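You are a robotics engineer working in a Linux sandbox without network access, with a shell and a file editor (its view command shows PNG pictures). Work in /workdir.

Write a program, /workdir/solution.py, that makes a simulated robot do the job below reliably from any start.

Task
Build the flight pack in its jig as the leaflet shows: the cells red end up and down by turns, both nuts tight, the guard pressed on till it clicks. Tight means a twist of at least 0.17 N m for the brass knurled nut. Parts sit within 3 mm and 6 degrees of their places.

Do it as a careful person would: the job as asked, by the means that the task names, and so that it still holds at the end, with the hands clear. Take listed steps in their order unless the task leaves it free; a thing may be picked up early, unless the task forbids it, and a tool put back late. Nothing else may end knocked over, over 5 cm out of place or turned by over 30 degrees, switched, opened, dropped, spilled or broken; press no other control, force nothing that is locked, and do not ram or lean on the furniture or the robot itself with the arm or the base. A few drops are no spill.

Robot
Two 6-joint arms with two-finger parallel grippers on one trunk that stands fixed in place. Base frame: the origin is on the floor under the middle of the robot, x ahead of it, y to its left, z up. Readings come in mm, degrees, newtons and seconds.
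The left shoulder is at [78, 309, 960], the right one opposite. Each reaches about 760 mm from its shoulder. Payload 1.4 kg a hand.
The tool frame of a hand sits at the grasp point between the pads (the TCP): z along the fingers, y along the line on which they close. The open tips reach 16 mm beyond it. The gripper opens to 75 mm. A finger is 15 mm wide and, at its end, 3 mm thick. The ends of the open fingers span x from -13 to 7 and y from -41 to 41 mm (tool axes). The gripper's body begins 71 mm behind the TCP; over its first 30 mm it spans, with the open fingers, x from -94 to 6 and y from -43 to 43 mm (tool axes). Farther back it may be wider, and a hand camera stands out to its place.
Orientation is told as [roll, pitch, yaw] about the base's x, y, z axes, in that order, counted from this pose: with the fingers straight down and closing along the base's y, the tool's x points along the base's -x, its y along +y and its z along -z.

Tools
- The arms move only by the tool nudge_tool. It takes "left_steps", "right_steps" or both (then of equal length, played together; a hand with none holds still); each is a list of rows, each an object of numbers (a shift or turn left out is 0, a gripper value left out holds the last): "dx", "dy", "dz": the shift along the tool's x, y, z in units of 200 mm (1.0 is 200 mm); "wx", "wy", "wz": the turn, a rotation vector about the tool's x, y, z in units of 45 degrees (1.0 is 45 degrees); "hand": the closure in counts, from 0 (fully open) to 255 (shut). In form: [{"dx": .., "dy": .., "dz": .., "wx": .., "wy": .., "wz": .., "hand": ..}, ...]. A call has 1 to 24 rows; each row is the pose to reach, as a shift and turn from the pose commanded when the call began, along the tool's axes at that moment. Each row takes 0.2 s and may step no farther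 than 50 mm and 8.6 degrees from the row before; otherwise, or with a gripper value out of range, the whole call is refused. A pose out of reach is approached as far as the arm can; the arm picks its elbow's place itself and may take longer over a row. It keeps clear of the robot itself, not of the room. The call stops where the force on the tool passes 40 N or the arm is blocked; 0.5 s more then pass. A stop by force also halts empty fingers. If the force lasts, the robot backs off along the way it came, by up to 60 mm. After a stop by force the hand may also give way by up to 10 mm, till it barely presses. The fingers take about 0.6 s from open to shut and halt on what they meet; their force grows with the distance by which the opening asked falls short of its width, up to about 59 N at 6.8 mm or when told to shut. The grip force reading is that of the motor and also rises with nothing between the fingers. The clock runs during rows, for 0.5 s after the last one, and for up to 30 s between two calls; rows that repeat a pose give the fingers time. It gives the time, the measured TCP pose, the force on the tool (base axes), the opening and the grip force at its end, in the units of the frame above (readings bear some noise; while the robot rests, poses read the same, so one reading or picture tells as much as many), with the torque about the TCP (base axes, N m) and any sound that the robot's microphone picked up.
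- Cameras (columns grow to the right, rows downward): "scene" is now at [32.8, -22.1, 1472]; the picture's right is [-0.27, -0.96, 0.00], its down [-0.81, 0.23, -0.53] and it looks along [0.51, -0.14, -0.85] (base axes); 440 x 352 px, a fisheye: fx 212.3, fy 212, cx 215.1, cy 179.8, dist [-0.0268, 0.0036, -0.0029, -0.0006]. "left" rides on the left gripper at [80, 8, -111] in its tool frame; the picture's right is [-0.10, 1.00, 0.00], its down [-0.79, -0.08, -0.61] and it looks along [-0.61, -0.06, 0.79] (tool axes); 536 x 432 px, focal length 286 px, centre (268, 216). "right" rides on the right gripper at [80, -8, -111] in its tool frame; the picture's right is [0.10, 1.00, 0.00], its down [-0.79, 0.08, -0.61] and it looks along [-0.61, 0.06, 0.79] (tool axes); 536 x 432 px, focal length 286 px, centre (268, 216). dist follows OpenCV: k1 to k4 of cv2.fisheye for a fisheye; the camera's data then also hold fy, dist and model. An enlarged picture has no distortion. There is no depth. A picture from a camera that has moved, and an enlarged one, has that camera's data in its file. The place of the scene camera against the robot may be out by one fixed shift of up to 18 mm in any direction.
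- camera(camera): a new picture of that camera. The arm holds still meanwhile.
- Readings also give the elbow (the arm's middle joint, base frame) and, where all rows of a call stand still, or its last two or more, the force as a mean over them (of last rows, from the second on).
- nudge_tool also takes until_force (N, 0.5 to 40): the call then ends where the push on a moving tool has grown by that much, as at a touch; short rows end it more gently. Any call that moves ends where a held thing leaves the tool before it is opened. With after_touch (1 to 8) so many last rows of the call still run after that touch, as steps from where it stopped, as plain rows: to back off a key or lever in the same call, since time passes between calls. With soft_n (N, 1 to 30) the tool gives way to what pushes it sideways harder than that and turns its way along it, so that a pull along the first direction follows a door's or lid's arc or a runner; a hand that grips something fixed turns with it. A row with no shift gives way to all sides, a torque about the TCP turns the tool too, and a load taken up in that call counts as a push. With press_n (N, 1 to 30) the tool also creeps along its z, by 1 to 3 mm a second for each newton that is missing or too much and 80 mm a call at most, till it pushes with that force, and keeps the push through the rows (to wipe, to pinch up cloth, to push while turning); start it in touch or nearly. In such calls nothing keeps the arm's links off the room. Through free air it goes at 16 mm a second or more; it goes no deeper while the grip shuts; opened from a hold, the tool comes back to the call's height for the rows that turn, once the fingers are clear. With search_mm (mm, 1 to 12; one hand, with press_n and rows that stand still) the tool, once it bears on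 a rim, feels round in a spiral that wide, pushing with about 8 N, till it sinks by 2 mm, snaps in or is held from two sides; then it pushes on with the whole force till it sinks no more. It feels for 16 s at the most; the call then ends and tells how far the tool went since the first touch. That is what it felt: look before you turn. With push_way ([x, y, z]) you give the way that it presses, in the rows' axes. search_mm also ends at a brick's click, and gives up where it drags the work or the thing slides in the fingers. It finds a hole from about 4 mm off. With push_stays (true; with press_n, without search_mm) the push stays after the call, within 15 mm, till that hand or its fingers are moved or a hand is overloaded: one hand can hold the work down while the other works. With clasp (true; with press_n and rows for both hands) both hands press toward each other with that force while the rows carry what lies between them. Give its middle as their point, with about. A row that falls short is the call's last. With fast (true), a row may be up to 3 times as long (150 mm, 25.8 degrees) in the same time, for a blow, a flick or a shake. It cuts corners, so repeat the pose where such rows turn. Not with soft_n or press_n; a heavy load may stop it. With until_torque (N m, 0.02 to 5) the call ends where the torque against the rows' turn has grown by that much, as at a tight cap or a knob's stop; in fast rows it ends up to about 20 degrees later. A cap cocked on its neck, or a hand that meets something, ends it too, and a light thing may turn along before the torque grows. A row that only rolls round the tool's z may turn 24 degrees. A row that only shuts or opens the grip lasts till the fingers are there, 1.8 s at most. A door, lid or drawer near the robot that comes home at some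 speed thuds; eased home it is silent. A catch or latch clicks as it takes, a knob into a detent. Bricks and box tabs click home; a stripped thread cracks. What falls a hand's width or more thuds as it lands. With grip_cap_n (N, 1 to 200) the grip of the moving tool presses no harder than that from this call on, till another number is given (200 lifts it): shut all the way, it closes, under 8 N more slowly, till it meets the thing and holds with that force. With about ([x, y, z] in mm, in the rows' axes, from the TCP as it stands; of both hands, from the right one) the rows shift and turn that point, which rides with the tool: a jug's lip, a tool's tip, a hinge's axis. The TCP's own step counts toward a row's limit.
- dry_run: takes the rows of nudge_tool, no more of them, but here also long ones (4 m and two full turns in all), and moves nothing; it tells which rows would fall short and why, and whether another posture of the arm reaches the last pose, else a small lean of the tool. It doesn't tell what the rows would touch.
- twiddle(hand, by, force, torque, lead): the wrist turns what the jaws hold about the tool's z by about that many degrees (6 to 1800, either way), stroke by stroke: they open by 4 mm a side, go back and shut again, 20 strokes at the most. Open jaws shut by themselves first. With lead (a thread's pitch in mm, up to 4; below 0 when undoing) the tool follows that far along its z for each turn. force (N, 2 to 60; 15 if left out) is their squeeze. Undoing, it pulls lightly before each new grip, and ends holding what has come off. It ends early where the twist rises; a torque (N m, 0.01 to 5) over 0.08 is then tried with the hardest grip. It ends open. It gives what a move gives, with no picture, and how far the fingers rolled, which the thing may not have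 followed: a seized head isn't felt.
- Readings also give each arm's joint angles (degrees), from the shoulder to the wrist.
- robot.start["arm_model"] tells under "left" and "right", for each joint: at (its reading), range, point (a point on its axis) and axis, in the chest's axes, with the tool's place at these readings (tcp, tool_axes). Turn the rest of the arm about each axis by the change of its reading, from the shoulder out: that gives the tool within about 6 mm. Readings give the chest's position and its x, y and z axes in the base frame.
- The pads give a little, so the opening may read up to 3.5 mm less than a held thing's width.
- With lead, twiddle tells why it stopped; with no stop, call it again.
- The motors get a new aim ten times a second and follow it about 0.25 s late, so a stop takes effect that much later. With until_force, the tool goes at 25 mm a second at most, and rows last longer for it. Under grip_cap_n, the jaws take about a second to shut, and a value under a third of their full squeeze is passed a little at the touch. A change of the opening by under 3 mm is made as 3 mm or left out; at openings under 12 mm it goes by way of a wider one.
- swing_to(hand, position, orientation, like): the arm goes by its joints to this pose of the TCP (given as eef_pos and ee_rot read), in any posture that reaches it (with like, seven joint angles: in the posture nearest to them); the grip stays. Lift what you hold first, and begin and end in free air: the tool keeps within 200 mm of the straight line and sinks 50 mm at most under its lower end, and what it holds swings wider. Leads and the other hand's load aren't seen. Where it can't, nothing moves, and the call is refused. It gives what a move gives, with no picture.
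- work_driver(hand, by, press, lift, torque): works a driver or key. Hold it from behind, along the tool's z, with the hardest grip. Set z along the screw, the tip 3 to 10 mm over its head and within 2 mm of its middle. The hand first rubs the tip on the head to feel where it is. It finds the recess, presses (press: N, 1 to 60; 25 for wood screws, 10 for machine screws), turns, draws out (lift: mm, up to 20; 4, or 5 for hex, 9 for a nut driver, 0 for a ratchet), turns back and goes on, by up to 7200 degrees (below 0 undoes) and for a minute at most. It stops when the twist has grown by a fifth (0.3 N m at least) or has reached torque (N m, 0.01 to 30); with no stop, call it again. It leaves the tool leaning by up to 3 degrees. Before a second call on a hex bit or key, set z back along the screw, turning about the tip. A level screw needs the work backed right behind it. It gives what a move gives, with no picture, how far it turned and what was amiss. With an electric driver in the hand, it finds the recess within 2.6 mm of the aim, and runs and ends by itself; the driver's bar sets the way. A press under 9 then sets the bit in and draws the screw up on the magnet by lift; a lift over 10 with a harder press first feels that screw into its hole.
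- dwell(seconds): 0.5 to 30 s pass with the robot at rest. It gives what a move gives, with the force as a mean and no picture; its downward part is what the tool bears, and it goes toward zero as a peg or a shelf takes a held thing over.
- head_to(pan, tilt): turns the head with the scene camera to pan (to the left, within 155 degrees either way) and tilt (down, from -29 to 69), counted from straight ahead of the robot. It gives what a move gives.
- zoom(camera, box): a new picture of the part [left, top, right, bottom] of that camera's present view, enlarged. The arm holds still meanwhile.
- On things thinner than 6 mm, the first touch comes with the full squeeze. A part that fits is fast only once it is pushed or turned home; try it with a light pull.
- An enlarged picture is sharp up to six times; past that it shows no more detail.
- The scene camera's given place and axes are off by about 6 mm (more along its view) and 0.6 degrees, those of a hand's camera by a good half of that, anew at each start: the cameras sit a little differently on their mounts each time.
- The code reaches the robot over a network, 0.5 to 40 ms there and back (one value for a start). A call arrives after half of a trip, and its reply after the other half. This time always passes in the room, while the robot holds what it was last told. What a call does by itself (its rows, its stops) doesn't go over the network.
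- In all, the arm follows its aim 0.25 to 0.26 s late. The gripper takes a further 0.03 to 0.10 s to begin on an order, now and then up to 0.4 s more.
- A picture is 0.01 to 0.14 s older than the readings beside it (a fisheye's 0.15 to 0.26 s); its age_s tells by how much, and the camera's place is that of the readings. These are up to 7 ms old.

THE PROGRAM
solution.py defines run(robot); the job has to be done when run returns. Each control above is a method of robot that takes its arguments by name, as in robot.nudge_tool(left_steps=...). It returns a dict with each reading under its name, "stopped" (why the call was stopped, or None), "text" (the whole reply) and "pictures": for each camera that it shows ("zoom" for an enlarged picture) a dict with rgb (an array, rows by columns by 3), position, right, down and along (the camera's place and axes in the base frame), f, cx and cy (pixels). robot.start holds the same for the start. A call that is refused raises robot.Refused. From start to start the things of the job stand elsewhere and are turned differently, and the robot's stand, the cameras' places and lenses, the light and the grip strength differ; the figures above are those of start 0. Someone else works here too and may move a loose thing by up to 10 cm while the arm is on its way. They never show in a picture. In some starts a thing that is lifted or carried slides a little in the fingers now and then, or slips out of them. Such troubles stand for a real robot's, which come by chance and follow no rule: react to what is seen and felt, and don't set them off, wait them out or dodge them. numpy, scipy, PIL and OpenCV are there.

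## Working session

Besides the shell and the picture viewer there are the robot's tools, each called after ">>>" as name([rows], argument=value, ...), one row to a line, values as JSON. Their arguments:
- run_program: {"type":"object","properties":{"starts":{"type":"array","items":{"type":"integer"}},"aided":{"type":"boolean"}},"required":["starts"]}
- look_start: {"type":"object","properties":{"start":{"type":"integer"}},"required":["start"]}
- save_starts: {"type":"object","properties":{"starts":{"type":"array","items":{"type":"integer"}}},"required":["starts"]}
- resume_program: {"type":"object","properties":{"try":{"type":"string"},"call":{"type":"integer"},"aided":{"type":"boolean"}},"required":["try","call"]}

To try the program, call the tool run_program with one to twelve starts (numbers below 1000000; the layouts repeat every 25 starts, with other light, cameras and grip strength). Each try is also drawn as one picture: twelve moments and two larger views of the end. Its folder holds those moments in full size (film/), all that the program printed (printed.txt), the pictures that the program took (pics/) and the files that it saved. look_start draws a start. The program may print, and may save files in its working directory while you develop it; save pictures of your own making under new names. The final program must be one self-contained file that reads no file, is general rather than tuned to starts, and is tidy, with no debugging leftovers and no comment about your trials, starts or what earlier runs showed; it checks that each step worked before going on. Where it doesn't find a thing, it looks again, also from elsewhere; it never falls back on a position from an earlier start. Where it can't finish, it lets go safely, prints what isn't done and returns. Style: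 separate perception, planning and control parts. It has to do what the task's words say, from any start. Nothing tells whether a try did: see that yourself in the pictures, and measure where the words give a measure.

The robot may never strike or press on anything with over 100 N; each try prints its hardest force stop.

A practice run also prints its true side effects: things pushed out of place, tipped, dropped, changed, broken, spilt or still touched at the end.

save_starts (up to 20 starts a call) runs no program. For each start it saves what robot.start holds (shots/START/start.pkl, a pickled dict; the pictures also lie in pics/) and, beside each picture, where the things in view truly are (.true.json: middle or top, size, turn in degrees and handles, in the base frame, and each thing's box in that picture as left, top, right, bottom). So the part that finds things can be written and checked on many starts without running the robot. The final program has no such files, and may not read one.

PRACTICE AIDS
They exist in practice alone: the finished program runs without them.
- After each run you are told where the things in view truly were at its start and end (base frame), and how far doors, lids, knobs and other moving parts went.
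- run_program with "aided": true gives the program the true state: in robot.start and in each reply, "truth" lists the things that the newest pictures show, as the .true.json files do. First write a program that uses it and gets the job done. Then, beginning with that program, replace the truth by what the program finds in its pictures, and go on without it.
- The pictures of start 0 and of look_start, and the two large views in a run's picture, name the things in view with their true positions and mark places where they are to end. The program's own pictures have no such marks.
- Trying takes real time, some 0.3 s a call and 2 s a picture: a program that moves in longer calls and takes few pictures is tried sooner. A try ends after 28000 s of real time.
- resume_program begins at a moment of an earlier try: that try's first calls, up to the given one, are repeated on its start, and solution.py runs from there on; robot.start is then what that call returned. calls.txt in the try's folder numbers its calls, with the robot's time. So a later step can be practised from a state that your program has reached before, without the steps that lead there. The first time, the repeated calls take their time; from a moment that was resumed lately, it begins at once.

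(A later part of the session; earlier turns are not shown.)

```bash
cd /workdir; cat src/i_plan.py
```

```text
TIP = np.array([0.0, 0.0, 10.0])
TIP_CORNERS = np.array([[6.2, 0, 16], [-5.8, 0, 16], [-26.5, 0, -12.8]])
FULL_OPENING = 75.0
LEAST_ROOM = 5 * DEG
LEAST_GAP = 1.2
LIFT = 30.0
REGRASP_COST = 3.0


class Surroundings:
    """Tells how far the gripper and what it holds stay from the things on the table and from the room."""

    FAR = 40.0
    FINGERS = FINGER_HULLS[1]
    FINGER_CORNERS = np.vstack([hull.corners for hull in FINGERS])
    PALM_CORNERS = np.vstack([hull.corners for hull in PALM_HULLS])

    def __init__(self, scene, without=(), extra=()):
        bodies = [body for body in [*scene.bodies, scene.leaflet, *extra] if body not in without]
        self.points = np.vstack([body.skin for body in bodies]).astype(np.float32)
        self.walls = np.array([-inverse(wall)[0] for wall in scene.walls])

    def near(self, frame, low, high):
        local = (self.points - frame[:3, 3].astype(np.float32)) @ frame[:3, :3].astype(np.float32)
        return local[((local > low - self.FAR) & (local < high + self.FAR)).all(1)]

    def from_walls(self, points):
        return (points @ self.walls[:, :3].T + self.walls[:, 3]).min()

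    def from_hulls(self, hulls, points):
        return min((points @ hull.planes[:, :3].T + hull.planes[:, 3]).max(1).min(initial=self.FAR) for hull in hulls)

    def gripper(self, tool, opening):
        """The bulky parts behind the fingers are given a wider berth."""
        local = self.near(tool, np.array([-100, -66, -200]), np.array([100, 66, 16]))
        folded = np.c_[local[:, 0], np.abs(local[:, 1]) - opening / 2, local[:, 2]]
        fingers = self.FINGER_CORNERS + (0, opening / 2, 0)
        bulk = apply(tool, np.vstack([self.PALM_CORNERS, fingers[16:], fingers[16:] * (1, -1, 1)]))
        tips = apply(tool, np.vstack([fingers[:8], fingers[:8] * (1, -1, 1)]))
        bulk_gap = min(self.from_hulls(PALM_HULLS, local), bulk[:, 2].min() - TABLE_Z, self.from_walls(bulk))
        return min(self.from_hulls(self.FINGERS, folded), self.from_walls(tips), bulk_gap - 4)

    def part(self, shape, place):
        local = self.near(place, shape.low, shape.high)
        gap = self.FAR
        for p in shape.solids:
            out = np.abs(local - (p.x, p.y, (p.z0 + p.z1) / 2)) - (p.hx, p.hy, (p.z1 - p.z0) / 2)
            if p.round:
                out = np.c_[np.hypot(local[:, 0] - p.x, local[:, 1] - p.y) - p.r, out[:, 2]]
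            gap = (np.linalg.norm(np.maximum(out, 0), axis=1) + np.minimum(out.max(1), 0)).min(initial=gap)
        return min(gap, self.from_walls(apply(place, shape.corners)))

    def travel(self, tool, opening, held):
        """Clearance in free flight, where the table counts as well."""
        gap = min(self.gripper(tool, opening), lowest_corner(tool, TIP_CORNERS) - TABLE_Z)
        if held is not None:
            place = tool @ held.local
            gap = min(gap, self.part(held.shape, place), apply(place, held.shape.corners)[:, 2].min() - TABLE_Z)
        return gap


def lowest_corner(poses, corners):
    return poses[..., 2, 3] + (poses[..., 2, :3] @ corners.T).min(-1)


class Grasps:
    """The ways to hold a kind of part: tool poses in its frame, its width between the fingers, and a cost."""

    def __init__(self, spots, turns, leans=range(-50, 51, 5), backs=(0,)):
        """Spots give where the fingertips go and what that costs; turns give the closing way and the width."""
        rows = []
        for (*point, cost), (turn, width), lean, back in itertools.product(spots, turns.items(), leans, backs):
            axes = rot(UP * turn * DEG) @ rot((0, lean * DEG, 0)) @ FINGERS_DOWN
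            rows.append((pose(point - axes @ (TIP + UP * back), axes), width, cost + 0.2 * back))
        self.holds, self.widths, self.costs = map(np.array, zip(*rows))


def bar_spots(heights):
    return [(x, 0, z, (x / 45) ** 2 + cost) for x in (-72, *range(-60, 61, 15), 72) for z, cost in heights.items()]


ANY_LEAN = range(-180, 180, 5)
FLAT_BAR_GRASPS = Grasps(bar_spots({7.8: 0, 9.6: 0.3, 11.5: 1.5}), {0: 27, 180: 27})
GRASPS = dict(
    shell=Grasps(bar_spots({18.5: 0, 21: 0.3})[2:-2], {0: 27, 180: 27}), spacer=FLAT_BAR_GRASPS, cover=FLAT_BAR_GRASPS,
    board=Grasps([(CONNECTOR_X, 0, 9.8, 0), (CONNECTOR_X, 0, 11.8, 0.3)], {0: 13.2, 90: 21, 180: 13.2, 270: 21}),
    cell=Grasps([(0, 0, 53, 0), (0, 0, 12, 0)], {0: 18}, ANY_LEAN, (0, 2.5)),
    nut=Grasps([(0, 0, 9.5, 0), (0, 0, 11, 0.2)], {0: 22.6}, ANY_LEAN),
    guard=Grasps([(0, 0, 9, 0), (0, 0, 11, 0.2)], {0: 13.2, 90: 20.8, 180: 13.2, 270: 20.8}, ANY_LEAN))


def spins(name):
    count = SYMMETRY[name] or 36
    return np.array([flat_pose(0, 0, 0, 2 * np.pi * k / count) for k in range(count)])


def reach_costs(arm, tools, rise):
    """Infinite where the arm cannot hold the tool so; low for an upright hand and joints far from their ends."""
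    costs = np.full(tools.shape[:-2], np.inf)
    sound = (tools[..., 2, 2] < -0.4) & (np.abs(tools[..., 2, 1]) < 0.2)
    sound[sound] = ((lowest_corner(tools[sound], TIP_CORNERS) > TABLE_Z + 0.9)
                    & (lowest_corner(tools[sound], Surroundings.PALM_CORNERS) > TABLE_Z + 5))
    tools = tools[sound]
    lean = np.arccos(np.minimum(-tools[:, 2, 2], 1)) / (42 * DEG)
    tools[:, :3, 3] -= arm.errors.base_shift
    room = arm.kin.solve(tools)[1]
    tools[:, 2, 3] += rise
    room = np.minimum(room, arm.kin.solve(tools)[1])
    cost = 3 * np.maximum(0, 1 - room / (20 * DEG)) ** 2 + lean ** 4 + 0.5 * lean ** 2
    costs[sound] = np.where(room > LEAST_ROOM, cost, np.inf)
    return costs


class Stop:
    """A place where a part is taken or left, how far the hand must rise over it, and how much its costs weigh."""

    def __init__(self, name, place, rise, around, weight=1.0):
        self.name, self.place, self.rise, self.around, self.weight = name, place, rise, around, weight
        self.gaps, self.reach = {}, {}

    def tools(self, picks=slice(None)):
        return (self.place @ spins(self.name))[None] @ GRASPS[self.name].holds[picks, None]

    def reach_costs(self, arm):
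        if arm not in self.reach:
            self.reach[arm] = self.weight * reach_costs(arm, self.tools(), self.rise)
        return self.reach[arm]

    def clearance(self, grasp, spin):
        """The gripper's clearance on the way down, and the opening that gives the most of it."""
        if (grasp, spin) not in self.gaps:
            tool, width = self.tools([grasp])[0, spin], GRASPS[self.name].widths[grasp]
            options = []
            for play in (9.0, 6.0, 3.5):
                gap = play
                for height in np.linspace(0, self.rise, 4):
                    gap = min(gap, self.around.gripper(shifted(tool, UP * height), width + 2 * play))
                    if gap < LEAST_GAP:
                        break
                options.append((gap, width + 2 * play))
                if gap >= 0.7 * play or gap < -7:
                    break
            self.gaps[grasp, spin] = max(options)
        return self.gaps[grasp, spin]

    def best_spin(self, arm, grasp):
        """The cheapest of the part's like-looking turns for a grasp: cost, tool pose and opening."""
        best, costs = (np.inf, None, None), self.reach_costs(arm)[grasp]
        for spin in np.argsort(costs):
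            if costs[spin] >= best[0]:
                break
            gap, opening = self.clearance(grasp, spin)
            cost = costs[spin] + self.weight * 2.5 * max(0, 1 - gap / 6) ** 2
            if gap >= LEAST_GAP and cost < best[0]:
                best = (cost, self.tools([grasp])[0, spin], opening)
        return best

    def least_costs(self, arms):
        """For each arm and grasp, the cost as far as reach alone tells."""
        return np.array([self.reach_costs(arm).min(1) for arm in arms])

    def full_costs(self, arms):
        return np.array([[self.best_spin(arm, k)[0] for k in range(len(GRASPS[self.name].holds))] for arm in arms])


class Transfer:
    """One arm takes a part with one grasp and leaves it elsewhere."""

    def __init__(self, arm, grasp, cost, source, target):
        self.arm, self.grasp, self.cost, self.source, self.target = arm, grasp, cost, source, target
        self.part = self.slot = None
        self.hold, self.width = GRASPS[target.name].holds[grasp], GRASPS[target.name].widths[grasp]
        _, self.take_tool, self.take_opening = source.best_spin(arm, grasp)
        _, self.leave_tool, self.leave_opening = target.best_spin(arm, grasp)


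def plan_transfer(arms, source, target, extra=0.0, limit=np.inf):
    """The cheapest way to move a part between two stops with one grasp, or None; extra costs go by arm and grasp."""
    own = GRASPS[source.name].costs + np.array([[0.25 * arm.parked] for arm in arms]) + extra
    bounds = own + source.least_costs(arms) + target.least_costs(arms)
    best = None
    for side, grasp in zip(*np.unravel_index(np.argsort(bounds, axis=None), bounds.shape)):
        if bounds[side, grasp] >= limit:
            break
        cost = own[side, grasp] + source.best_spin(arms[side], grasp)[0]
        if cost < limit:
            cost += target.best_spin(arms[side], grasp)[0]
        if cost < limit:
            best, limit = Transfer(arms[side], grasp, cost, source, target), cost
    return best


def table_stops(scene, part, count, random):
    """Free places on the table where a part could be put down, with room for the fingers round it."""
    around, jig = Surroundings(scene, [part]), shifted(scene.jig.world, (18, 0, 0))
    rests, stops = [rest for rest in RESTS[part.name] if rest != OVER or part.name == 'cell'], []
    for _ in range(40 * count):
        x, y, yaw = random.uniform((scene.front, -520, 0), (620, 520, 2 * np.pi))
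        place = flat_pose(x, y, TABLE_Z, yaw) @ resting(part.name, rests[len(stops) % len(rests)])
        corners = apply(place, part.shape.corners)
        off_jig = (np.abs(apply(inverse(jig), corners)[:, :2]) - (130, 78)).max(1).min() > 0
        if corners[:, 0].min() > scene.front + 20 and off_jig and around.part(part.shape, place) > 24:
            stops.append(Stop(part.name, place, LIFT, around))
            if len(stops) == count:
                break
    return stops


def plan_by_way_of(arms, source, stops, goal, extra=0.0, limit=np.inf):
    """The first transfer of the cheapest way to a goal with one to three stops on the table, or None."""
    own = GRASPS[source.name].costs + REGRASP_COST
    there = np.array([stop.least_costs(arms) for stop in stops], np.float32)
    holding = goal.full_costs(arms)
    for _ in range(3):
        onward = (there + own + holding).min((1, 2))
        holding = np.minimum(holding, (there + onward[:, None, None]).min(0))
    onward = np.minimum(onward, 50)
    bounds = (there + source.full_costs(arms) + extra).min((1, 2)) + onward
    best = None
    for k in np.argsort(bounds)[:30]:
        if bounds[k] >= limit:
            break
        plan = plan_transfer(arms, source, stops[k], extra, limit - onward[k])
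        check = plan and plan_transfer(arms, stops[k], goal)
        if plan:
            plan.cost += check.cost + REGRASP_COST if check else onward[k] + 1
            if plan.cost < limit:
                best, limit = plan, plan.cost
    return best


class Pull:
    """Shut fingertips go down behind one end of a flat bar and swing that end round toward the arm."""

    TIP_HEIGHT, START_GAP = 1.5, 11.0

    def __init__(self, arm, part, contact, angle, axes):
        self.arm, self.part, self.contact, self.angle, self.axes = arm, part, np.array(contact), angle, axes
        self.cost, self.slot = np.inf, None

    def places(self):
        """Friction makes the bar turn about a point beyond its middle."""
        x, y = self.contact
        pivot = pose((x - np.sign(x) * np.hypot(x, self.part.shape.high[0]), 0, 0))
        angles = -np.sign(x * y) * np.arange(0, self.angle + 0.01, 3 * DEG)
        return np.array([self.part.world @ pivot @ flat_pose(0, 0, 0, angle) @ inverse(pivot) for angle in angles])

    def tools(self):
        """Tool poses from a start clear of the bar; the finger's front edge bears on the bar's far top edge."""
        edge = np.r_[self.contact, self.part.shape.high[2]]
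        start = apply(self.part.world, edge + (0, np.sign(edge[1]) * self.START_GAP, 0))
        points = np.array([start, *(apply(place, edge) for place in self.places())])
        way = self.axes[:, 2]
        corners = points + way * (TABLE_Z + self.TIP_HEIGHT - points[:, 2:]) / way[2]
        return np.array([pose(corner - self.axes @ TIP_CORNERS[0], self.axes) for corner in corners])


def plan_pull(arms, part, scene, goal):
    """The pull that leaves a bar where it is easiest to go on with it, or None."""
    around, with_part = Surroundings(scene, [part]), Surroundings(scene)
    holding, options = goal.full_costs(arms), []
    for x, y, angle in box_points((-70, -52, 52, 70), (-13.5, 13.5), np.array([30, 45, 60, 75]) * DEG):
        places = Pull(None, part, (x, y), angle, None).places()
        onward = 0
        for place in places[[-3, -1]]:
            there = Stop(part.name, place, LIFT, around).least_costs(arms) + GRASPS[part.name].costs
            onward = max(onward, min((there + holding).min(), there.min() + REGRASP_COST + 4))
        crowding = max(0, 6 - min(around.part(part.shape, place) for place in places[2::2]))
        at_edge = apply(places[-1], part.shape.corners)[:, 0].min() < scene.front + 30
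        for arm, turn, lean in box_points(arms, (-20, 0, 20), range(20, 51, 5)) if not at_edge else []:
            way = apply(part.world, (x, y, 0)) - arm.kin.base
            axes = rot(UP * (np.arctan2(way[1], way[0]) + turn * DEG)) @ rot((0, -lean * DEG, 0)) @ FINGERS_DOWN
            pull = Pull(arm, part, (x, y), angle, axes)
            if np.isfinite(onward):
                reach = reach_costs(arm, pull.tools()[[0, -1]], LIFT).max()
                pull.cost = onward + 0.6 * reach + crowding + 2 * angle + abs(turn) / 40
                options.append(pull)
    for pull in sorted(options, key=lambda pull: pull.cost)[:300]:
        tools = pull.tools()
        descent = [with_part.gripper(shifted(tools[0], UP * height), 0) for height in (0, LIFT / 2, LIFT)]
        if np.isfinite(pull.cost) and min(descent) > 2 and min(around.gripper(tool, 0) for tool in tools[::2]) > 3:
            return pull
    return None


def plan_put_down(arm, scene, random):
    """A near, free place on the table that suits the grip on a held part, and the opening to let go of it with."""
    part, options = arm.held, []
    for stop in table_stops(scene, part, 300, random):
        places = stop.place @ spins(part.name)
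        costs = reach_costs(arm, places @ inverse(part.local), LIFT)
        costs += np.linalg.norm(stop.place[:3, 3] - part.centre) / 100
        options.append((costs.min(), places[costs.argmin()], stop.around))
    for cost, place, around in sorted(options, key=lambda option: option[0]):
        if np.isfinite(cost) and around.gripper(place @ inverse(part.local), arm.opening + 14) > 3:
            return place, arm.opening + 14
    raise Trouble(f'no place to put the {part.name} down')


class Planner:
    """Chooses the next move toward filling a slot: the part itself, a new grasp on it, or something in its way."""

    FAIR_COST = 9.0

    def __init__(self, scene, arms):
        self.scene, self.arms = scene, arms
        self.random = np.random.default_rng(0)
        self.doubts = {name: np.zeros((len(arms), len(grasps.holds))) for name, grasps in GRASPS.items()}

    def distrust(self, plan):
        """Makes grasps like one that failed a little dearer."""
        holds = GRASPS[plan.part.name].holds
        apart = ((holds - plan.hold)[:, :3] ** 2 / (0.15, 0.15, 0.15, 400)).sum((1, 2))
        self.doubts[plan.part.name][self.arms.index(plan.arm)] += np.exp(-apart)

    def source(self, part):
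        others = Surroundings(self.scene, [part])
        rise = next((rise for rise in np.arange(LIFT, 90, 10)
                     if others.part(part.shape, shifted(part.world, UP * (rise - 8))) > 0.5), 90)
        return Stop(part.name, part.world, rise, Surroundings(self.scene))

    def goal(self, part, slot):
        place = self.scene.base_for(slot).world @ slot.local
        return Stop(part.name, place, slot.rise, Surroundings(self.scene, [part], [Body(part.name, part.shape, place)]), 1.5)

    def by_table(self, part, source, goal, limit=np.inf):
        stops = table_stops(self.scene, part, 250, self.random)
        return plan_by_way_of(self.arms, source, stops, goal, self.doubts[part.name], limit)

    def aside(self, part):
        """A move that takes a part out of the way, to where it will be easy to fetch."""
        source = self.source(part)
        plan = self.by_table(part, source, self.goal(part, next(slot for slot in SLOTS if slot.name == part.name)))
        for stop in table_stops(self.scene, part, 40, self.random) if plan is None else []:
            plan = plan or plan_transfer(self.arms, source, stop, self.doubts[part.name])
        if plan:
            plan.part = part
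        return plan

    def onward(self, parts, slot):
        """The cheapest move that brings one of the parts to the slot, or nearer to it."""
        best, limit = None, np.inf
        ends = {part: (self.source(part), self.goal(part, slot)) for part in parts}
        for part in parts:
            plan = plan_transfer(self.arms, *ends[part], self.doubts[part.name], limit)
            if plan:
                plan.part, plan.slot, best, limit = part, slot, plan, plan.cost
        for part in sorted(parts, key=lambda part: -part.world[2, 2] * slot.local[2, 2])[:3]:
            plan = self.by_table(part, *ends[part], limit) if limit > self.FAIR_COST else None
            if plan:
                plan.part, best, limit = part, plan, plan.cost
        if limit > self.FAIR_COST + 3 and slot.name in ('spacer', 'cover') and not is_propped(parts[0]):
            pull = plan_pull(self.arms, parts[0], self.scene, ends[parts[0]][1])
            best = pull if pull and pull.cost < limit + 3 else best
        return best

    def next_move(self, slot):
        loose, parts = self.scene.loose(), self.scene.loose(slot.name)
        if not parts:
            raise Trouble(f'no {slot.name} was found')
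        parts = [part for part in parts if part.lies_on(self.scene.jig)] or parts
        for body in loose:
            if body not in parts and any(body.lies_on(under) for under in [self.scene.jig, *parts]):
                plan = self.aside(body)
                if plan:
                    return plan
        plan = self.onward(parts, slot)
        gaps = {body: Surroundings(self.scene, [b for b in self.scene.bodies if b is not body]).part(part.shape, part.world)
                for part in parts[:1] for body in loose if body not in parts and plan is None}
        for body in sorted(gaps, key=gaps.get):
            plan = plan or (self.aside(body) if gaps[body] < Surroundings.FAR else None)
        if plan is None:
            raise Trouble(f'no way to move the {slot.name}')
        return plan


class Stroke:
    """The turn that an arm gives a nut on its post with one grip, clockwise from above."""

    OPENING = 36.0
    STEP = 5 * DEG
    HOLDS = Grasps([(0, 0, 12, 0)], {0: 23}, range(-55, 56, 5)).holds

    def __init__(self, arm, hold, start, span):
        self.arm, self.hold, self.start, self.span = arm, hold, start, span

    def tool(self, nut, share, lift=0.0):
        return flat_pose(*(nut.world[:3, 3] + UP * lift), self.start - share * self.span) @ self.hold

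    def turned(self):
        """How far the hand has turned since the stroke's start."""
        return wrap(self.start - yaw_of(self.arm.tool.world @ inverse(self.hold)) - self.span / 2) + self.span / 2


def plan_stroke(arms, places, around):
    """The longest stroke, with the hand not leaning more than need be, for a nut between two places."""
    best, best_worth = None, -np.inf
    yaws = np.arange(0, 2 * np.pi - 0.01, Stroke.STEP)
    turns = np.array([flat_pose(*places[0], yaw) for yaw in yaws])
    for hold in Stroke.HOLDS:
        tools = turns @ hold
        clear = np.array([around.gripper(tool, Stroke.OPENING) > 2.5 for tool in tools])
        for arm in arms:
            usable = np.tile(clear & (reach_costs(arm, tools, places[1][2] - places[0][2]) < 5), 2)
            run = 0
            for k, fits in enumerate(usable):
                run = min(run + 1, 37) if fits else 0
                worth = (run - 1) * Stroke.STEP - 1.5 * np.arccos(-hold[2, 2]) - 0.2 * arm.parked
                if run > 5 and worth > best_worth:
                    best, best_worth = Stroke(arm, hold, k * Stroke.STEP, (run - 1) * Stroke.STEP), worth
    return best


def raised_posture(kin, q, level, tuck, held):
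    """The posture with the elbow bent further and the shoulder tipped back till hand and part are above a level."""
    for lift in np.arange(0, 50, 2) * DEG:
        out = q + np.array([0, -lift - tuck / 2, tuck, lift - tuck / 2, 0, 0])
        out = np.clip(out, kin.limits[:, 0] + LEAST_ROOM, kin.limits[:, 1] - LEAST_ROOM)
        tool = kin.forward(out)
        lowest = lowest_corner(tool, TIP_CORNERS)
        if held is not None:
            lowest = min(lowest, apply(tool @ held.local, held.shape.corners)[:, 2].min())
        if lowest >= TABLE_Z + level:
            break
    return out


def leg_clearance(arm, around, a, b, wanted):
    """How much the clearance along a straight leg in joint space falls short of what is wanted at each end."""
    count = int(np.abs((b - a) * (500, 500, 450, 300, 260, 130)).sum() / 14) + 2
    shortfall = 0.0
    start, end = arm.error_at(a), arm.error_at(b)
    for share in np.linspace(0, 1, count):
        tool = displaced(arm.kin.forward(a + (b - a) * share), start + (end - start) * share)
        need = min(wanted[0] + 4 * count * share, wanted[1] + 4 * count * (1 - share), TRAVEL_GAP)
        shortfall = max(shortfall, need - around.travel(tool, arm.opening, arm.held))
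        if shortfall > 12:
            break
    return shortfall


TRAVEL_GAP = 20.0


def plan_route(arm, around, goal):
    """Postures that take the arm to a goal posture clear of everything, as low and direct as may be."""
    ends = [arm.q, goal]
    gaps = [min(around.travel(arm.true_tool(q), arm.opening, arm.held) - 3, TRAVEL_GAP) for q in ends]
    if leg_clearance(arm, around, *ends, gaps) <= 0:
        return [goal]
    routes = []
    for level, tucks in itertools.product((45, 75, 105, 130, 160, 200), ((0, 0), (20, 0), (0, 20), (30, 30))):
        vias = [raised_posture(arm.kin, q, level, tuck * DEG, arm.held) for q, tuck in zip(ends, tucks)]
        shortfall = leg_clearance(arm, around, *vias, (TRAVEL_GAP, TRAVEL_GAP))
        if shortfall <= 12:
            shortfall = max(shortfall, *(leg_clearance(arm, around, q, via, (gap, TRAVEL_GAP))
                                         for q, via, gap in zip(ends, vias, gaps)))
        if shortfall <= 0:
            return [*vias, goal]
        routes.append((shortfall, [*vias, goal]))
    shortfall, route = min(routes, key=lambda item: item[0])
    if shortfall > 12:
        raise Trouble('no clear way for the arm')
    return route
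```

```bash
cd /workdir; cat src/k_arm.py src/l_hands.py src/m_job.py
```

```text
# ======================================================================================
# Control
# ======================================================================================

def closure(opening):
    return int(np.clip(round(255 * (1 - opening / FULL_OPENING)), 0, 255))


class ArmErrors:
    """Learns from the pictures how the tool's true pose differs from the one that the motors tell.

    It is a Gaussian process over postures: a misplaced base, joint offsets that vary smoothly, and a local rest.
    """

    BASE = spread((12, 12, 4), (0.3, 0.3, 0.7)) ** 2
    JOINT_OFFSET = (np.array([0.6, 0.8, 0.8, 1.8, 1.8, 1.8]) * DEG) ** 2
    JOINT_CHANGE = (np.array([0.15, 0.3, 0.3, 0.5, 0.5, 0.5]) * DEG) ** 2
    LOCAL = spread(0.7, 0.25) ** 2
    PIVOT = np.array([500.0, 0.0, TABLE_Z])

    def __init__(self, kin):
        self.kin, self.samples = kin, []
        self.base_shift = np.zeros(3)

    def features(self, q):
        lever = skew(self.kin.forward(q)[:3, 3] - self.PIVOT)
        return np.block([[np.eye(3), -lever], [np.zeros((3, 3)), np.eye(3)]]), self.kin.jacobian(q)

    def kernel(self, a, b):
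        (qa, na, base_a, joints_a), (qb, nb, base_b, joints_b) = a, b
        apart = ((qa[:, None] - qb) ** 2).sum(-1)
        joints = self.JOINT_OFFSET + self.JOINT_CHANGE * np.exp(-apart / (2 * 0.7 ** 2))[..., None]
        local = np.exp(-np.sqrt(apart) / 0.3 - np.abs(na[:, None] - nb) / 6)
        out = (np.einsum('aik,k,bjk->aibj', base_a, self.BASE, base_b, optimize=True)
               + np.einsum('aik,abk,bjk->aibj', joints_a, joints, joints_b, optimize=True)
               + np.einsum('ab,ij->aibj', local, np.diag(self.LOCAL)))
        return out.reshape(6 * len(qa), -1)

    def add(self, q, error, covariance):
        number = self.samples[-1][1] + 1 if self.samples else 0
        self.samples.append((q, number, *self.features(q), error, covariance))
        if len(self.samples) > 45:
            postures = np.array([sample[0] for sample in self.samples])
            nearest = [np.linalg.norm(postures[k + 1:] - postures[k], axis=1).min() for k in range(len(postures) - 6)]
            del self.samples[int(np.argmin(nearest))]
        *self.inputs, errors, noises = map(np.array, zip(*self.samples))
        self.precision = np.linalg.inv(self.kernel(self.inputs, self.inputs) + block_diag(*noises))
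        self.weights = self.precision @ errors.ravel()
        self.base_shift = (self.BASE * (self.inputs[2].reshape(-1, 6).T @ self.weights))[:3]

    def predict(self, q):
        """The expected error at a posture, and its covariance."""
        number = self.samples[-1][1] + 0.3 if self.samples else 0
        here = [np.array([item]) for item in (q, number, *self.features(q))]
        own = self.kernel(here, here)
        if not self.samples:
            return np.zeros(6), own
        link = self.kernel(here, self.inputs)
        return link @ self.weights, own - link @ self.precision @ link.T


class Arm:
    """One arm with its gripper and camera. It moves by joint angles and allows for the joints' friction."""

    FRICTION = np.array([0.38, 1.4, 0.55, 0.52, 0.55, 0.6]) * DEG
    SCATTER = np.array([0.08, 0.25, 0.15, 0.1, 0.1, 0.2]) * DEG
    STIFFNESS = np.array([80, 80, 80, 10, 10, 10]) * 1000.0
    SHOULDER = np.eye(6)[1]
    ROW_SPAN = np.array([3.6, 3.6, 4.5, 6.0, 6.0, 7.0]) * DEG

    def __init__(self, robot, side):
        self.robot, self.side = robot, side
        self.kin = Kinematics(robot.start, side)
        self.errors = ArmErrors(self.kin)
        self.tool = Frame(np.eye(4))
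        self.jaws = {sign: Frame(np.eye(4), self.tool) for sign in (-1, 1)}
        self.fingers = [Body('finger', hull, np.eye(4), self.jaws[sign])
                        for sign in (-1, 1) for hull in FINGER_HULLS[sign]]
        self.bodies = self.fingers + [Body('palm', hull, np.eye(4), self.tool) for hull in PALM_HULLS]
        self.held, self.parked = None, False
        self.lags = np.array([-self.FRICTION, self.FRICTION])
        self.take_readings(robot.start)
        self.command = self.read
        self.camera = Frame(inverse(self.read) @ camera_pose(robot.start['pictures'][side]), self.tool)
        sign = 1 if side == 'left' else -1
        self.park_posture = self.kin.exact(pose((200, 480 * sign, 980), rot(UP * sign * 45 * DEG) @ FINGERS_DOWN))

    def reading(self, name):
        return self.reply[f'{self.side}_{name}']

    def take_readings(self, reply):
        self.reply = reply
        axes = Rotation.from_euler('xyz', self.reading('ee_rot'), degrees=True).as_matrix() @ FINGERS_DOWN
        angles = np.array(self.reading('joint angles'))[MOVING_JOINTS] * DEG
        self.q = self.kin.fused(angles, pose(self.reading('eef_pos'), axes))
        self.read = self.kin.forward(self.q)
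        self.opening = self.reading('width')
        self.tool.local = displaced(self.read, self.error_at(self.q))
        for sign, jaw in self.jaws.items():
            jaw.local = pose((0, sign * self.opening / 2, 0))

    def error_at(self, q):
        return self.errors.predict(q)[0]

    def true_tool(self, q):
        return displaced(self.kin.forward(q), self.error_at(q))

    def posture_for(self, tool):
        """The joint readings at which the tool truly has that pose."""
        q = self.q if np.abs(self.kin.solve(tool)[0] - self.q).max() < 0.2 else self.kin.solve(tool)[0]
        for _ in range(3):
            q = self.kin.exact(displaced(tool, -self.error_at(q)))
        return q

    def send(self, postures, opening=None, **options):
        """Commands these joint angles, one row each."""
        aims = [self.kin.forward(q) for q in postures]
        poses = []
        for before, after in zip([self.command] + aims, aims):
            twist = twist_between(before, after)
            count = int(max(np.linalg.norm(twist[:3]) / 48, np.linalg.norm(twist[3:]) / (8.2 * DEG))) + 1
            poses += [blend(before, after, (k + 1) / count) for k in range(count)]
        for first in range(0, len(poses), 24):
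            rows = []
            for aim in poses[first:first + 24]:
                values = twist_between(self.command, aim) / np.repeat([200, 45 * DEG], 3)
                rows.append(dict(zip(('dx', 'dy', 'dz', 'wx', 'wy', 'wz'), map(float, values))))
                if opening is not None:
                    rows[-1]['hand'] = closure(opening)
            self.parked = False
            self.take_readings(self.robot.nudge_tool(**{f'{self.side}_steps': rows}, **options))
            self.command = aim
            if self.reply['stopped']:
                self.command = self.read
                raise Trouble(self.reply['stopped'])

    def lead(self, way):
        """How far commands must lie from the readings for joints that move down (-1), rest (0) or move up (1)."""
        return self.lags.mean(0) + way * (self.lags[1] - self.lags[0]) / 2

    def finish(self, commands, goal, way, opening=None, free=True, **options):
        """Sends commands that end at a goal and then rest there; in free air it learns what each joint trails.

        The robot ignores very small steps, so the last rows waver within the friction of the shoulder.
        """
        before, aim, rest = self.q, goal + self.lead(way), goal + self.lead(0)
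        waver = self.SHOULDER * 0.5 * DEG
        ramp = [aim - way * waver * 2, aim - way * waver] if way[1] else [aim + waver, aim - waver]
        self.send([*commands, *ramp, aim, *[aim] * int(2 * abs(way[1])), rest + waver, rest], opening, **options)
        if free and not self.reply['stopped']:
            gain = np.where(np.abs(self.q - before) < 0.07 * DEG, 0.8, 0.5)
            change = np.clip((goal - self.q) * gain, -0.3 * self.FRICTION, 0.3 * self.FRICTION)
            self.lags += change * [way < 0, way > 0]
            self.lags = np.clip(self.lags, np.outer([-1.9, 0.3], self.FRICTION), np.outer([-0.3, 1.9], self.FRICTION))

    def follow(self, postures, opening=None, rest=True, **options):
        """Goes along the postures, leading each joint by what it trails in its direction of travel."""
        commands, way = [], np.zeros(6)
        path = np.array([self.q, *postures])
        for k, q in enumerate(postures):
            ahead = path[min(k + 2, len(postures))] - path[k]
            way = np.where(np.abs(ahead) > 0.1 * DEG, np.sign(ahead), way)
            commands.append(q + self.lead(way))
        if rest:
            self.finish(commands, postures[-1], way, opening, **options)
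        else:
            self.send(commands + commands[-1:], opening)

    def relax(self):
        self.send([self.q + self.lead(0) + self.SHOULDER * waver * DEG for waver in (0.5, 0)])

    def trim(self, change, **options):
        """Turns some joints by a little and leaves the others at rest."""
        self.finish([], self.q + change, np.sign(change), **options)

    def push(self, point, force, rows=5):
        """Commands the joints so far past their places that they push a point straight down with that force."""
        lever = point - self.tool.world[:3, 3]
        wrench = np.r_[-UP, np.cross(lever, -UP)] * force
        goal = self.q + (self.kin.jacobian(self.q).T @ wrench) / self.STIFFNESS
        start = self.kin.exact(self.command)
        self.send([start + (goal - start) * min(1, (k + 1) / rows) for k in range(rows + 2)])

    def best_trim(self, miss, slopes):
        """The change of few joints that is likely to leave the least of a miss; each one that moves adds scatter."""
        options = []
        for moving in map(np.array, box_points(*[(False, True)] * 6)[1:]):
            j = slopes[:, moving]
            step = -np.linalg.solve(j.T @ j + np.eye(moving.sum()) / (3 * DEG) ** 2, j.T @ miss)
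            change = np.zeros(6)
            change[moving] = step
            left = ((miss + j @ step) ** 2).sum() + ((j * self.SCATTER[moving]) ** 2).sum()
            options.append((left + (step ** 2).sum() / (3 * DEG) ** 2, change))
        return min(options, key=lambda option: option[0])[1]

    def slopes(self, measure):
        """A measure of the tool's true pose, and how it changes with each joint."""
        tool = self.tool.world
        value = measure(tool)
        moves = self.kin.jacobian(self.q).T * 1e-4
        return value, np.array([(measure(displaced(tool, move)) - value) / 1e-4 for move in moves]).T

    def travel(self, route, opening=None):
        """Goes through the postures of a route with a soft start and end."""
        corners = np.array([self.q, *route])
        marks = np.r_[0, np.cumsum(np.abs(np.diff(corners, axis=0) / self.ROW_SPAN).max(1) + 1e-6)]
        count = int(marks[-1]) + 4
        speed = np.minimum(1, np.minimum(np.arange(1, count + 1), np.arange(count, 0, -1)) / 4)
        along = np.cumsum(speed) / speed.sum() * marks[-1]
        return self.follow(list(np.array([np.interp(along, marks, column) for column in corners.T]).T), opening)

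    def line(self, tool, step=6.0):
        """Postures along the straight way to a true tool pose."""
        goal = self.kin.forward(self.posture_for(tool))
        twist = twist_between(self.read, goal)
        count = int(max(np.linalg.norm(twist[:3]) / step, np.linalg.norm(twist[3:]) / (step * 0.5 * DEG))) + 1
        return [self.kin.exact(blend(self.read, goal, (k + 1) / count)) for k in range(count)]

    def grip(self, opening, force=200):
        rows = [{'hand': closure(opening)}]
        self.take_readings(self.robot.nudge_tool(**{f'{self.side}_steps': rows}, grip_cap_n=force))

    def wide_view(self):
        self.lens = self.robot.camera(camera=self.side)['pictures'][self.side]
        return View(self.lens, self.camera)

    def close_view(self, wide, points):
        """An enlarged picture of these points, or None where it would add little to the wide one."""
        box = zoom_box(wide.project(points), wide.size, wide.size[0] / 4)
        if box[2] - box[0] < 0.7 * wide.size[0]:
            view = View(self.robot.zoom(camera=self.side, box=box)['pictures']['zoom'], self.camera)
            return view

    def tool_spread(self):
        """How well the tool's pose is known, along its own axes."""
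        axes = block_diag(*[self.read[:3, :3]] * 2)
        return np.sqrt(np.diag(axes.T @ self.errors.predict(self.q)[1] @ axes))

    def learn(self, covariance):
        """Takes the tool frame's present pose as measured."""
        axes = block_diag(*[self.tool.local[:3, :3]] * 2)
        noise = axes @ covariance @ axes.T + np.diag(spread(0.15, 0.06) ** 2)
        self.errors.add(self.q, displacement(self.read, self.tool.local), noise)


IN_HAND = spread((2.5, 1.0, 2.5), (1.5, 4, 1.5))


class Seat(Frame):
    """Where a part belongs on its base, how far above that it first meets the base, and the play that it has there."""

    def __init__(self, part, base, place, entry, play):
        super().__init__(inverse(base.world) @ place, base)
        self.part, self.entry, self.play = part, entry, play
        self.foot = UP * (0 if place[2, 2] > 0 else part.shape.high[2])
        self.half = part.shape.high[:2]
        turning = self.half[0] / play if SYMMETRY[part.name] else 0
        self.weights = np.array([1 / play, 1 / play, 0, 1 / (2.5 * DEG), max(self.half[0] / 3, 1 / (2.5 * DEG)), turning])

    def miss(self, place):
        """Shift and turn of the part from its seat, along the base's axes."""
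        goal, axes = self.world, self.parent.world[:3, :3]
        return np.r_[(apply(place, self.foot) - apply(goal, self.foot)) @ axes,
                     rotvec(place[:3, :3] @ goal[:3, :3].T) @ axes]

    @property
    def height(self):
        return self.miss(self.part.world)[2]

    @property
    def focus(self):
        corners = self.part.shape.corners * (1, 1, 0) + self.foot
        return np.vstack([apply(self.world, corners * (1.2, 1.5, 1)) + UP * (self.entry + z) for z in (-10, 25)])

    def tool_at(self, height):
        return shifted(self.world, UP * height) @ inverse(self.part.local)

    def landing(self, arm):
        """The weighted miss with which the part would come down if the shoulder alone turned, and its slopes."""
        miss, slopes = arm.slopes(lambda tool: self.miss(tool @ self.part.local))
        miss[2] -= self.entry
        arc = slopes[:, 1] / slopes[2, 1]
        return self.weights * (miss - arc * miss[2]), self.weights[:, None] * (slopes - np.outer(arc, slopes[2]))


class Hands:
    """Looks and moves that the assembly steps are made of."""

    def __init__(self, robot, scene):
        self.robot, self.scene = robot, scene
        self.arms = [Arm(robot, side) for side in ('left', 'right')]

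    def park(self, arm):
        if not arm.parked:
            self.fly(arm, arm.park_posture)
            arm.parked = True

    def fly(self, arm, posture, opening=None):
        for other in self.arms:
            if other is not arm:
                self.park(other)
        around = Surroundings(self.scene, without=[arm.held])
        arm.travel(plan_route(arm, around, posture), opening)

    def calibrate(self, arm):
        """Finds the hand camera's place from the fingers, and the hand's place from the things on the table."""
        jig = self.scene.named('jig')[0].centre
        way = unit((jig - arm.kin.base) * (1, 1, 0))
        axes = rot(UP * np.arctan2(way[1], way[0])) @ rot((0, -10 * DEG, 0)) @ FINGERS_DOWN
        spot = arm.kin.base * (1, 1, 0) + way * 390 + UP * (TABLE_Z + 190)
        self.fly(arm, arm.kin.exact(pose(spot, axes)), FULL_OPENING)
        wide = arm.wide_view()
        tips = apply(arm.tool.world, box_points((-20, 8), (-50, 50), (-15, 18)))
        views = [view for view in (wide, arm.close_view(wide, tips)) if view]
        ends = [body for body in arm.fingers if body.shape.high[2] > -20]
        Fit(views, ends, arm.bodies, {arm.camera: spread((2.5, 2.5, 5), 0.3)}).refine(16, 10, 5, 3, 2)
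        things = self.scene.bodies
        fit = Fit([wide], things, things + arm.bodies, {arm.tool: arm.tool_spread()})
        fit.coarse(60).refine(16, 10, 6, 3, 2)
        arm.learn(fit.covariance(arm.tool))

    def observe(self, arm, focus, loose, head=False):
        """Fits the hand and the loose bodies to new pictures of the focus points; nearby things serve as marks."""
        middle = focus.mean(0)
        marks = [body for body in self.scene.bodies
                 if body not in loose and np.linalg.norm(body.outline - middle, axis=1).min() < 170]
        targets, bodies = [*loose, *marks], self.scene.bodies + arm.bodies
        doubt = arm.tool_spread() * 1.5
        free = {arm.tool: doubt, **{body: spread((0.6, 0.6, 0.05), (0.05, 0.05, 0.2)) for body in marks}, **loose}
        wide = arm.wide_view()
        views = [wide] + ([self.scene.view(focus)] if head else [])
        fit = Fit(views, targets, bodies, free)
        fit.refine(12, 7, 3)
        close = arm.close_view(wide, focus)
        if close:
            views.append(close)
        fit.refine(5, 3, 2)
        arm.learn(fit.covariance(arm.tool))
        return fit

    def steer(self, arm, tool, tolerance=1.5, tries=4, step=6.0):
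        """Brings the tool to a true pose, as near as the readings can tell."""
        if np.linalg.norm(arm.tool.world[:3, 3] - tool[:3, 3]) > 4:
            arm.follow(arm.line(tool, step))
        weights = 1 / spread(tolerance, tolerance * 1.2)
        for _ in range(tries):
            miss, slopes = arm.slopes(lambda at: weights * displacement(tool, at))
            if np.linalg.norm(miss) < 1:
                break
            arm.trim(arm.best_trim(miss, slopes))

    def align(self, arm, seat, hover=6.5, tolerance=0.55, tries=10):
        """Looks and trims the joints till the part would land in its seat."""
        for count in range(tries):
            self.observe(arm, seat.focus, {seat.part: spread(1, 1)}, head=True)
            miss, slopes = seat.landing(arm)
            height, rise = arm.slopes(lambda tool: seat.miss(tool @ seat.part.local)[2:3] - seat.entry - hover)
            if np.linalg.norm(miss) < tolerance * (1 + count / tries):
                return
            arm.trim(arm.best_trim(np.r_[miss, height / 7], np.vstack([slopes, rise / 7])))

    def swing(self, arm, seat, height):
        """Raises or lowers the part with the shoulder alone, so that friction keeps the other joints as they are."""
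        miss, rise = arm.slopes(lambda tool: seat.miss(tool @ seat.part.local)[2:3] - height)
        change = -arm.SHOULDER * miss[0] / rise[0, 1]
        count = int(abs(miss[0]) / 2.5) + 1
        arm.send([arm.q + arm.lead(np.sign(change)) + change * min(1, k / count) for k in range(count + 3)])

    def lower(self, arm, seat, height, stage=14.0):
        """Takes the part straight down in short stages; tells whether it got there."""
        while seat.height > height + 4:
            start = seat.height
            aim = start - (start - height) / np.ceil((start - height) / stage)
            arm.follow(arm.line(seat.tool_at(aim), 5), rest=False)
            if seat.height > (start + aim) / 2 + 1:
                return False
        return True

    def engage(self, arm, seat):
        """Sets the part into the mouth of its seat."""
        for _ in range(6):
            self.align(arm, seat)
            self.swing(arm, seat, seat.entry - 6)
            self.observe(arm, seat.focus, {seat.part: spread(1, 1)}, head=True)
            if seat.height < seat.entry - 2.5:
                return
            arm.follow(arm.line(seat.tool_at(seat.entry + 8)))
        raise Trouble(f'the {seat.part.name} does not enter its seat')

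    def press_home(self, arm, seat):
        """Slides an engaged part down to its seat, rocking it where it catches."""
        for count in range(5):
            if self.lower(arm, seat, 0):
                arm.follow(arm.line(seat.tool_at(-3 - count), 3), rest=False)
                self.observe(arm, seat.focus, {seat.part: spread(1, 1)}, head=True)
                if seat.height < 1.0:
                    return
            self.rock(arm)
        raise Trouble(f'the {seat.part.name} does not go home')

    def rock(self, arm):
        """Circles with the wrist while the arm keeps pressing."""
        base = arm.kin.exact(arm.command)
        angles = np.arange(1, 13) * np.pi / 3
        circle = np.c_[np.zeros((12, 3)), np.cos(angles), np.sin(angles), np.sin(angles / 2)] * 1.8 * DEG
        arm.send([*(base + circle), base])

    def release(self, arm, base, opening, rise):
        arm.relax()
        arm.grip(opening)
        arm.held.attach(base)
        arm.held = None
        arm.follow(arm.line(shifted(arm.tool.world, UP * rise)))

    def take(self, part, plan):
        """Picks a part up; gives the pose in which the plan leaves it."""
        arm, rise = plan.arm, plan.source.rise
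        hold = inverse(part.world) @ plan.take_tool
        self.fly(arm, arm.posture_for(shifted(plan.take_tool, UP * rise)), plan.take_opening)
        self.observe(arm, part.outline, {part: spread((3, 3, 0.05), (0.05, 0.05, 2))})
        for height in (12, 0, 0):
            goal = shifted(part.world @ hold, UP * height)
            if np.linalg.norm(arm.tool.world[:3, 3] - goal[:3, 3]) > 1.8:
                self.steer(arm, goal)
                self.observe(arm, part.outline, {part: spread((1, 1, 0.05), (0.05, 0.05, 1))})
        arm.grip(0)
        if abs(arm.opening + 0.6 - plan.width) > 2.5:
            arm.grip(plan.take_opening)
            raise Trouble(f'the {part.name} was missed')
        part.attach(arm.tool)
        arm.held = part
        arm.follow(arm.line(shifted(arm.tool.world, UP * rise)))
        self.observe(arm, part.outline, {part: spread(2.5, 3)})
        return plan.leave_tool @ inverse(hold)

    def bring(self, arm, seat, rise):
        """Carries the part to its seat and holds it just over it."""
        self.fly(arm, arm.posture_for(seat.tool_at(rise)))
        self.observe(arm, np.vstack([seat.focus, seat.part.outline]), {seat.part: spread(1.5, 2)}, head=True)
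        if rise > seat.entry + 25:
            self.steer(arm, seat.tool_at(rise - 4), 2)
            if not self.lower(arm, seat, seat.entry + 16):
                raise Trouble(f'the {seat.part.name} is caught above its seat')
        arm.follow(arm.line(seat.tool_at(seat.entry + 7), 4))

    def reach_nut(self, stroke, seat):
        """Sets the open fingers round a nut on its post, at the start of a stroke."""
        arm, nut = stroke.arm, seat.part
        self.fly(arm, arm.posture_for(stroke.tool(nut, 0, 22)), stroke.OPENING)
        self.watch_nut(arm, seat)
        self.steer(arm, stroke.tool(nut, 0), 2.2)
        self.watch_nut(arm, seat)

    def watch_nut(self, arm, seat):
        return self.observe(arm, seat.focus, {seat.part: spread((0.1, 0.1, 0.5), 0.1)}, head=True)

    def wind(self, stroke, seat, force, watch):
        """Gives the nut one stroke with that squeeze, and comes back open; tells the twist felt at its end."""
        arm, nut = stroke.arm, seat.part
        shares = np.linspace(0, 1, int(stroke.span / (8 * DEG)) + 2)
        self.steer(arm, stroke.tool(nut, 0), 2.2)
        arm.grip(0, force)
        if abs(arm.opening - 21) > 2:
            raise Trouble('the nut is not between the fingers')
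        self.gripped = arm.opening
        arm.follow([arm.posture_for(stroke.tool(nut, share, -1.5)) for share in shares[1:]], rest=False)
        twist = arm.reading('ft_torque')[2]
        self.end_reply = arm.reply
        if watch:
            self.watch_nut(arm, seat)
        way_back = [(1, 5), *((share, 10) for share in shares[::-1]), (0, 6), (0, 3), (0, 0.5)]
        arm.follow([arm.q] * 3 + [arm.posture_for(stroke.tool(nut, *spot)) for spot in way_back], stroke.OPENING)
        return twist
class Job:
    def __init__(self, robot):
        self.robot = robot
        self.scene = Scene(robot)
        self.hands = Hands(robot, self.scene)
```

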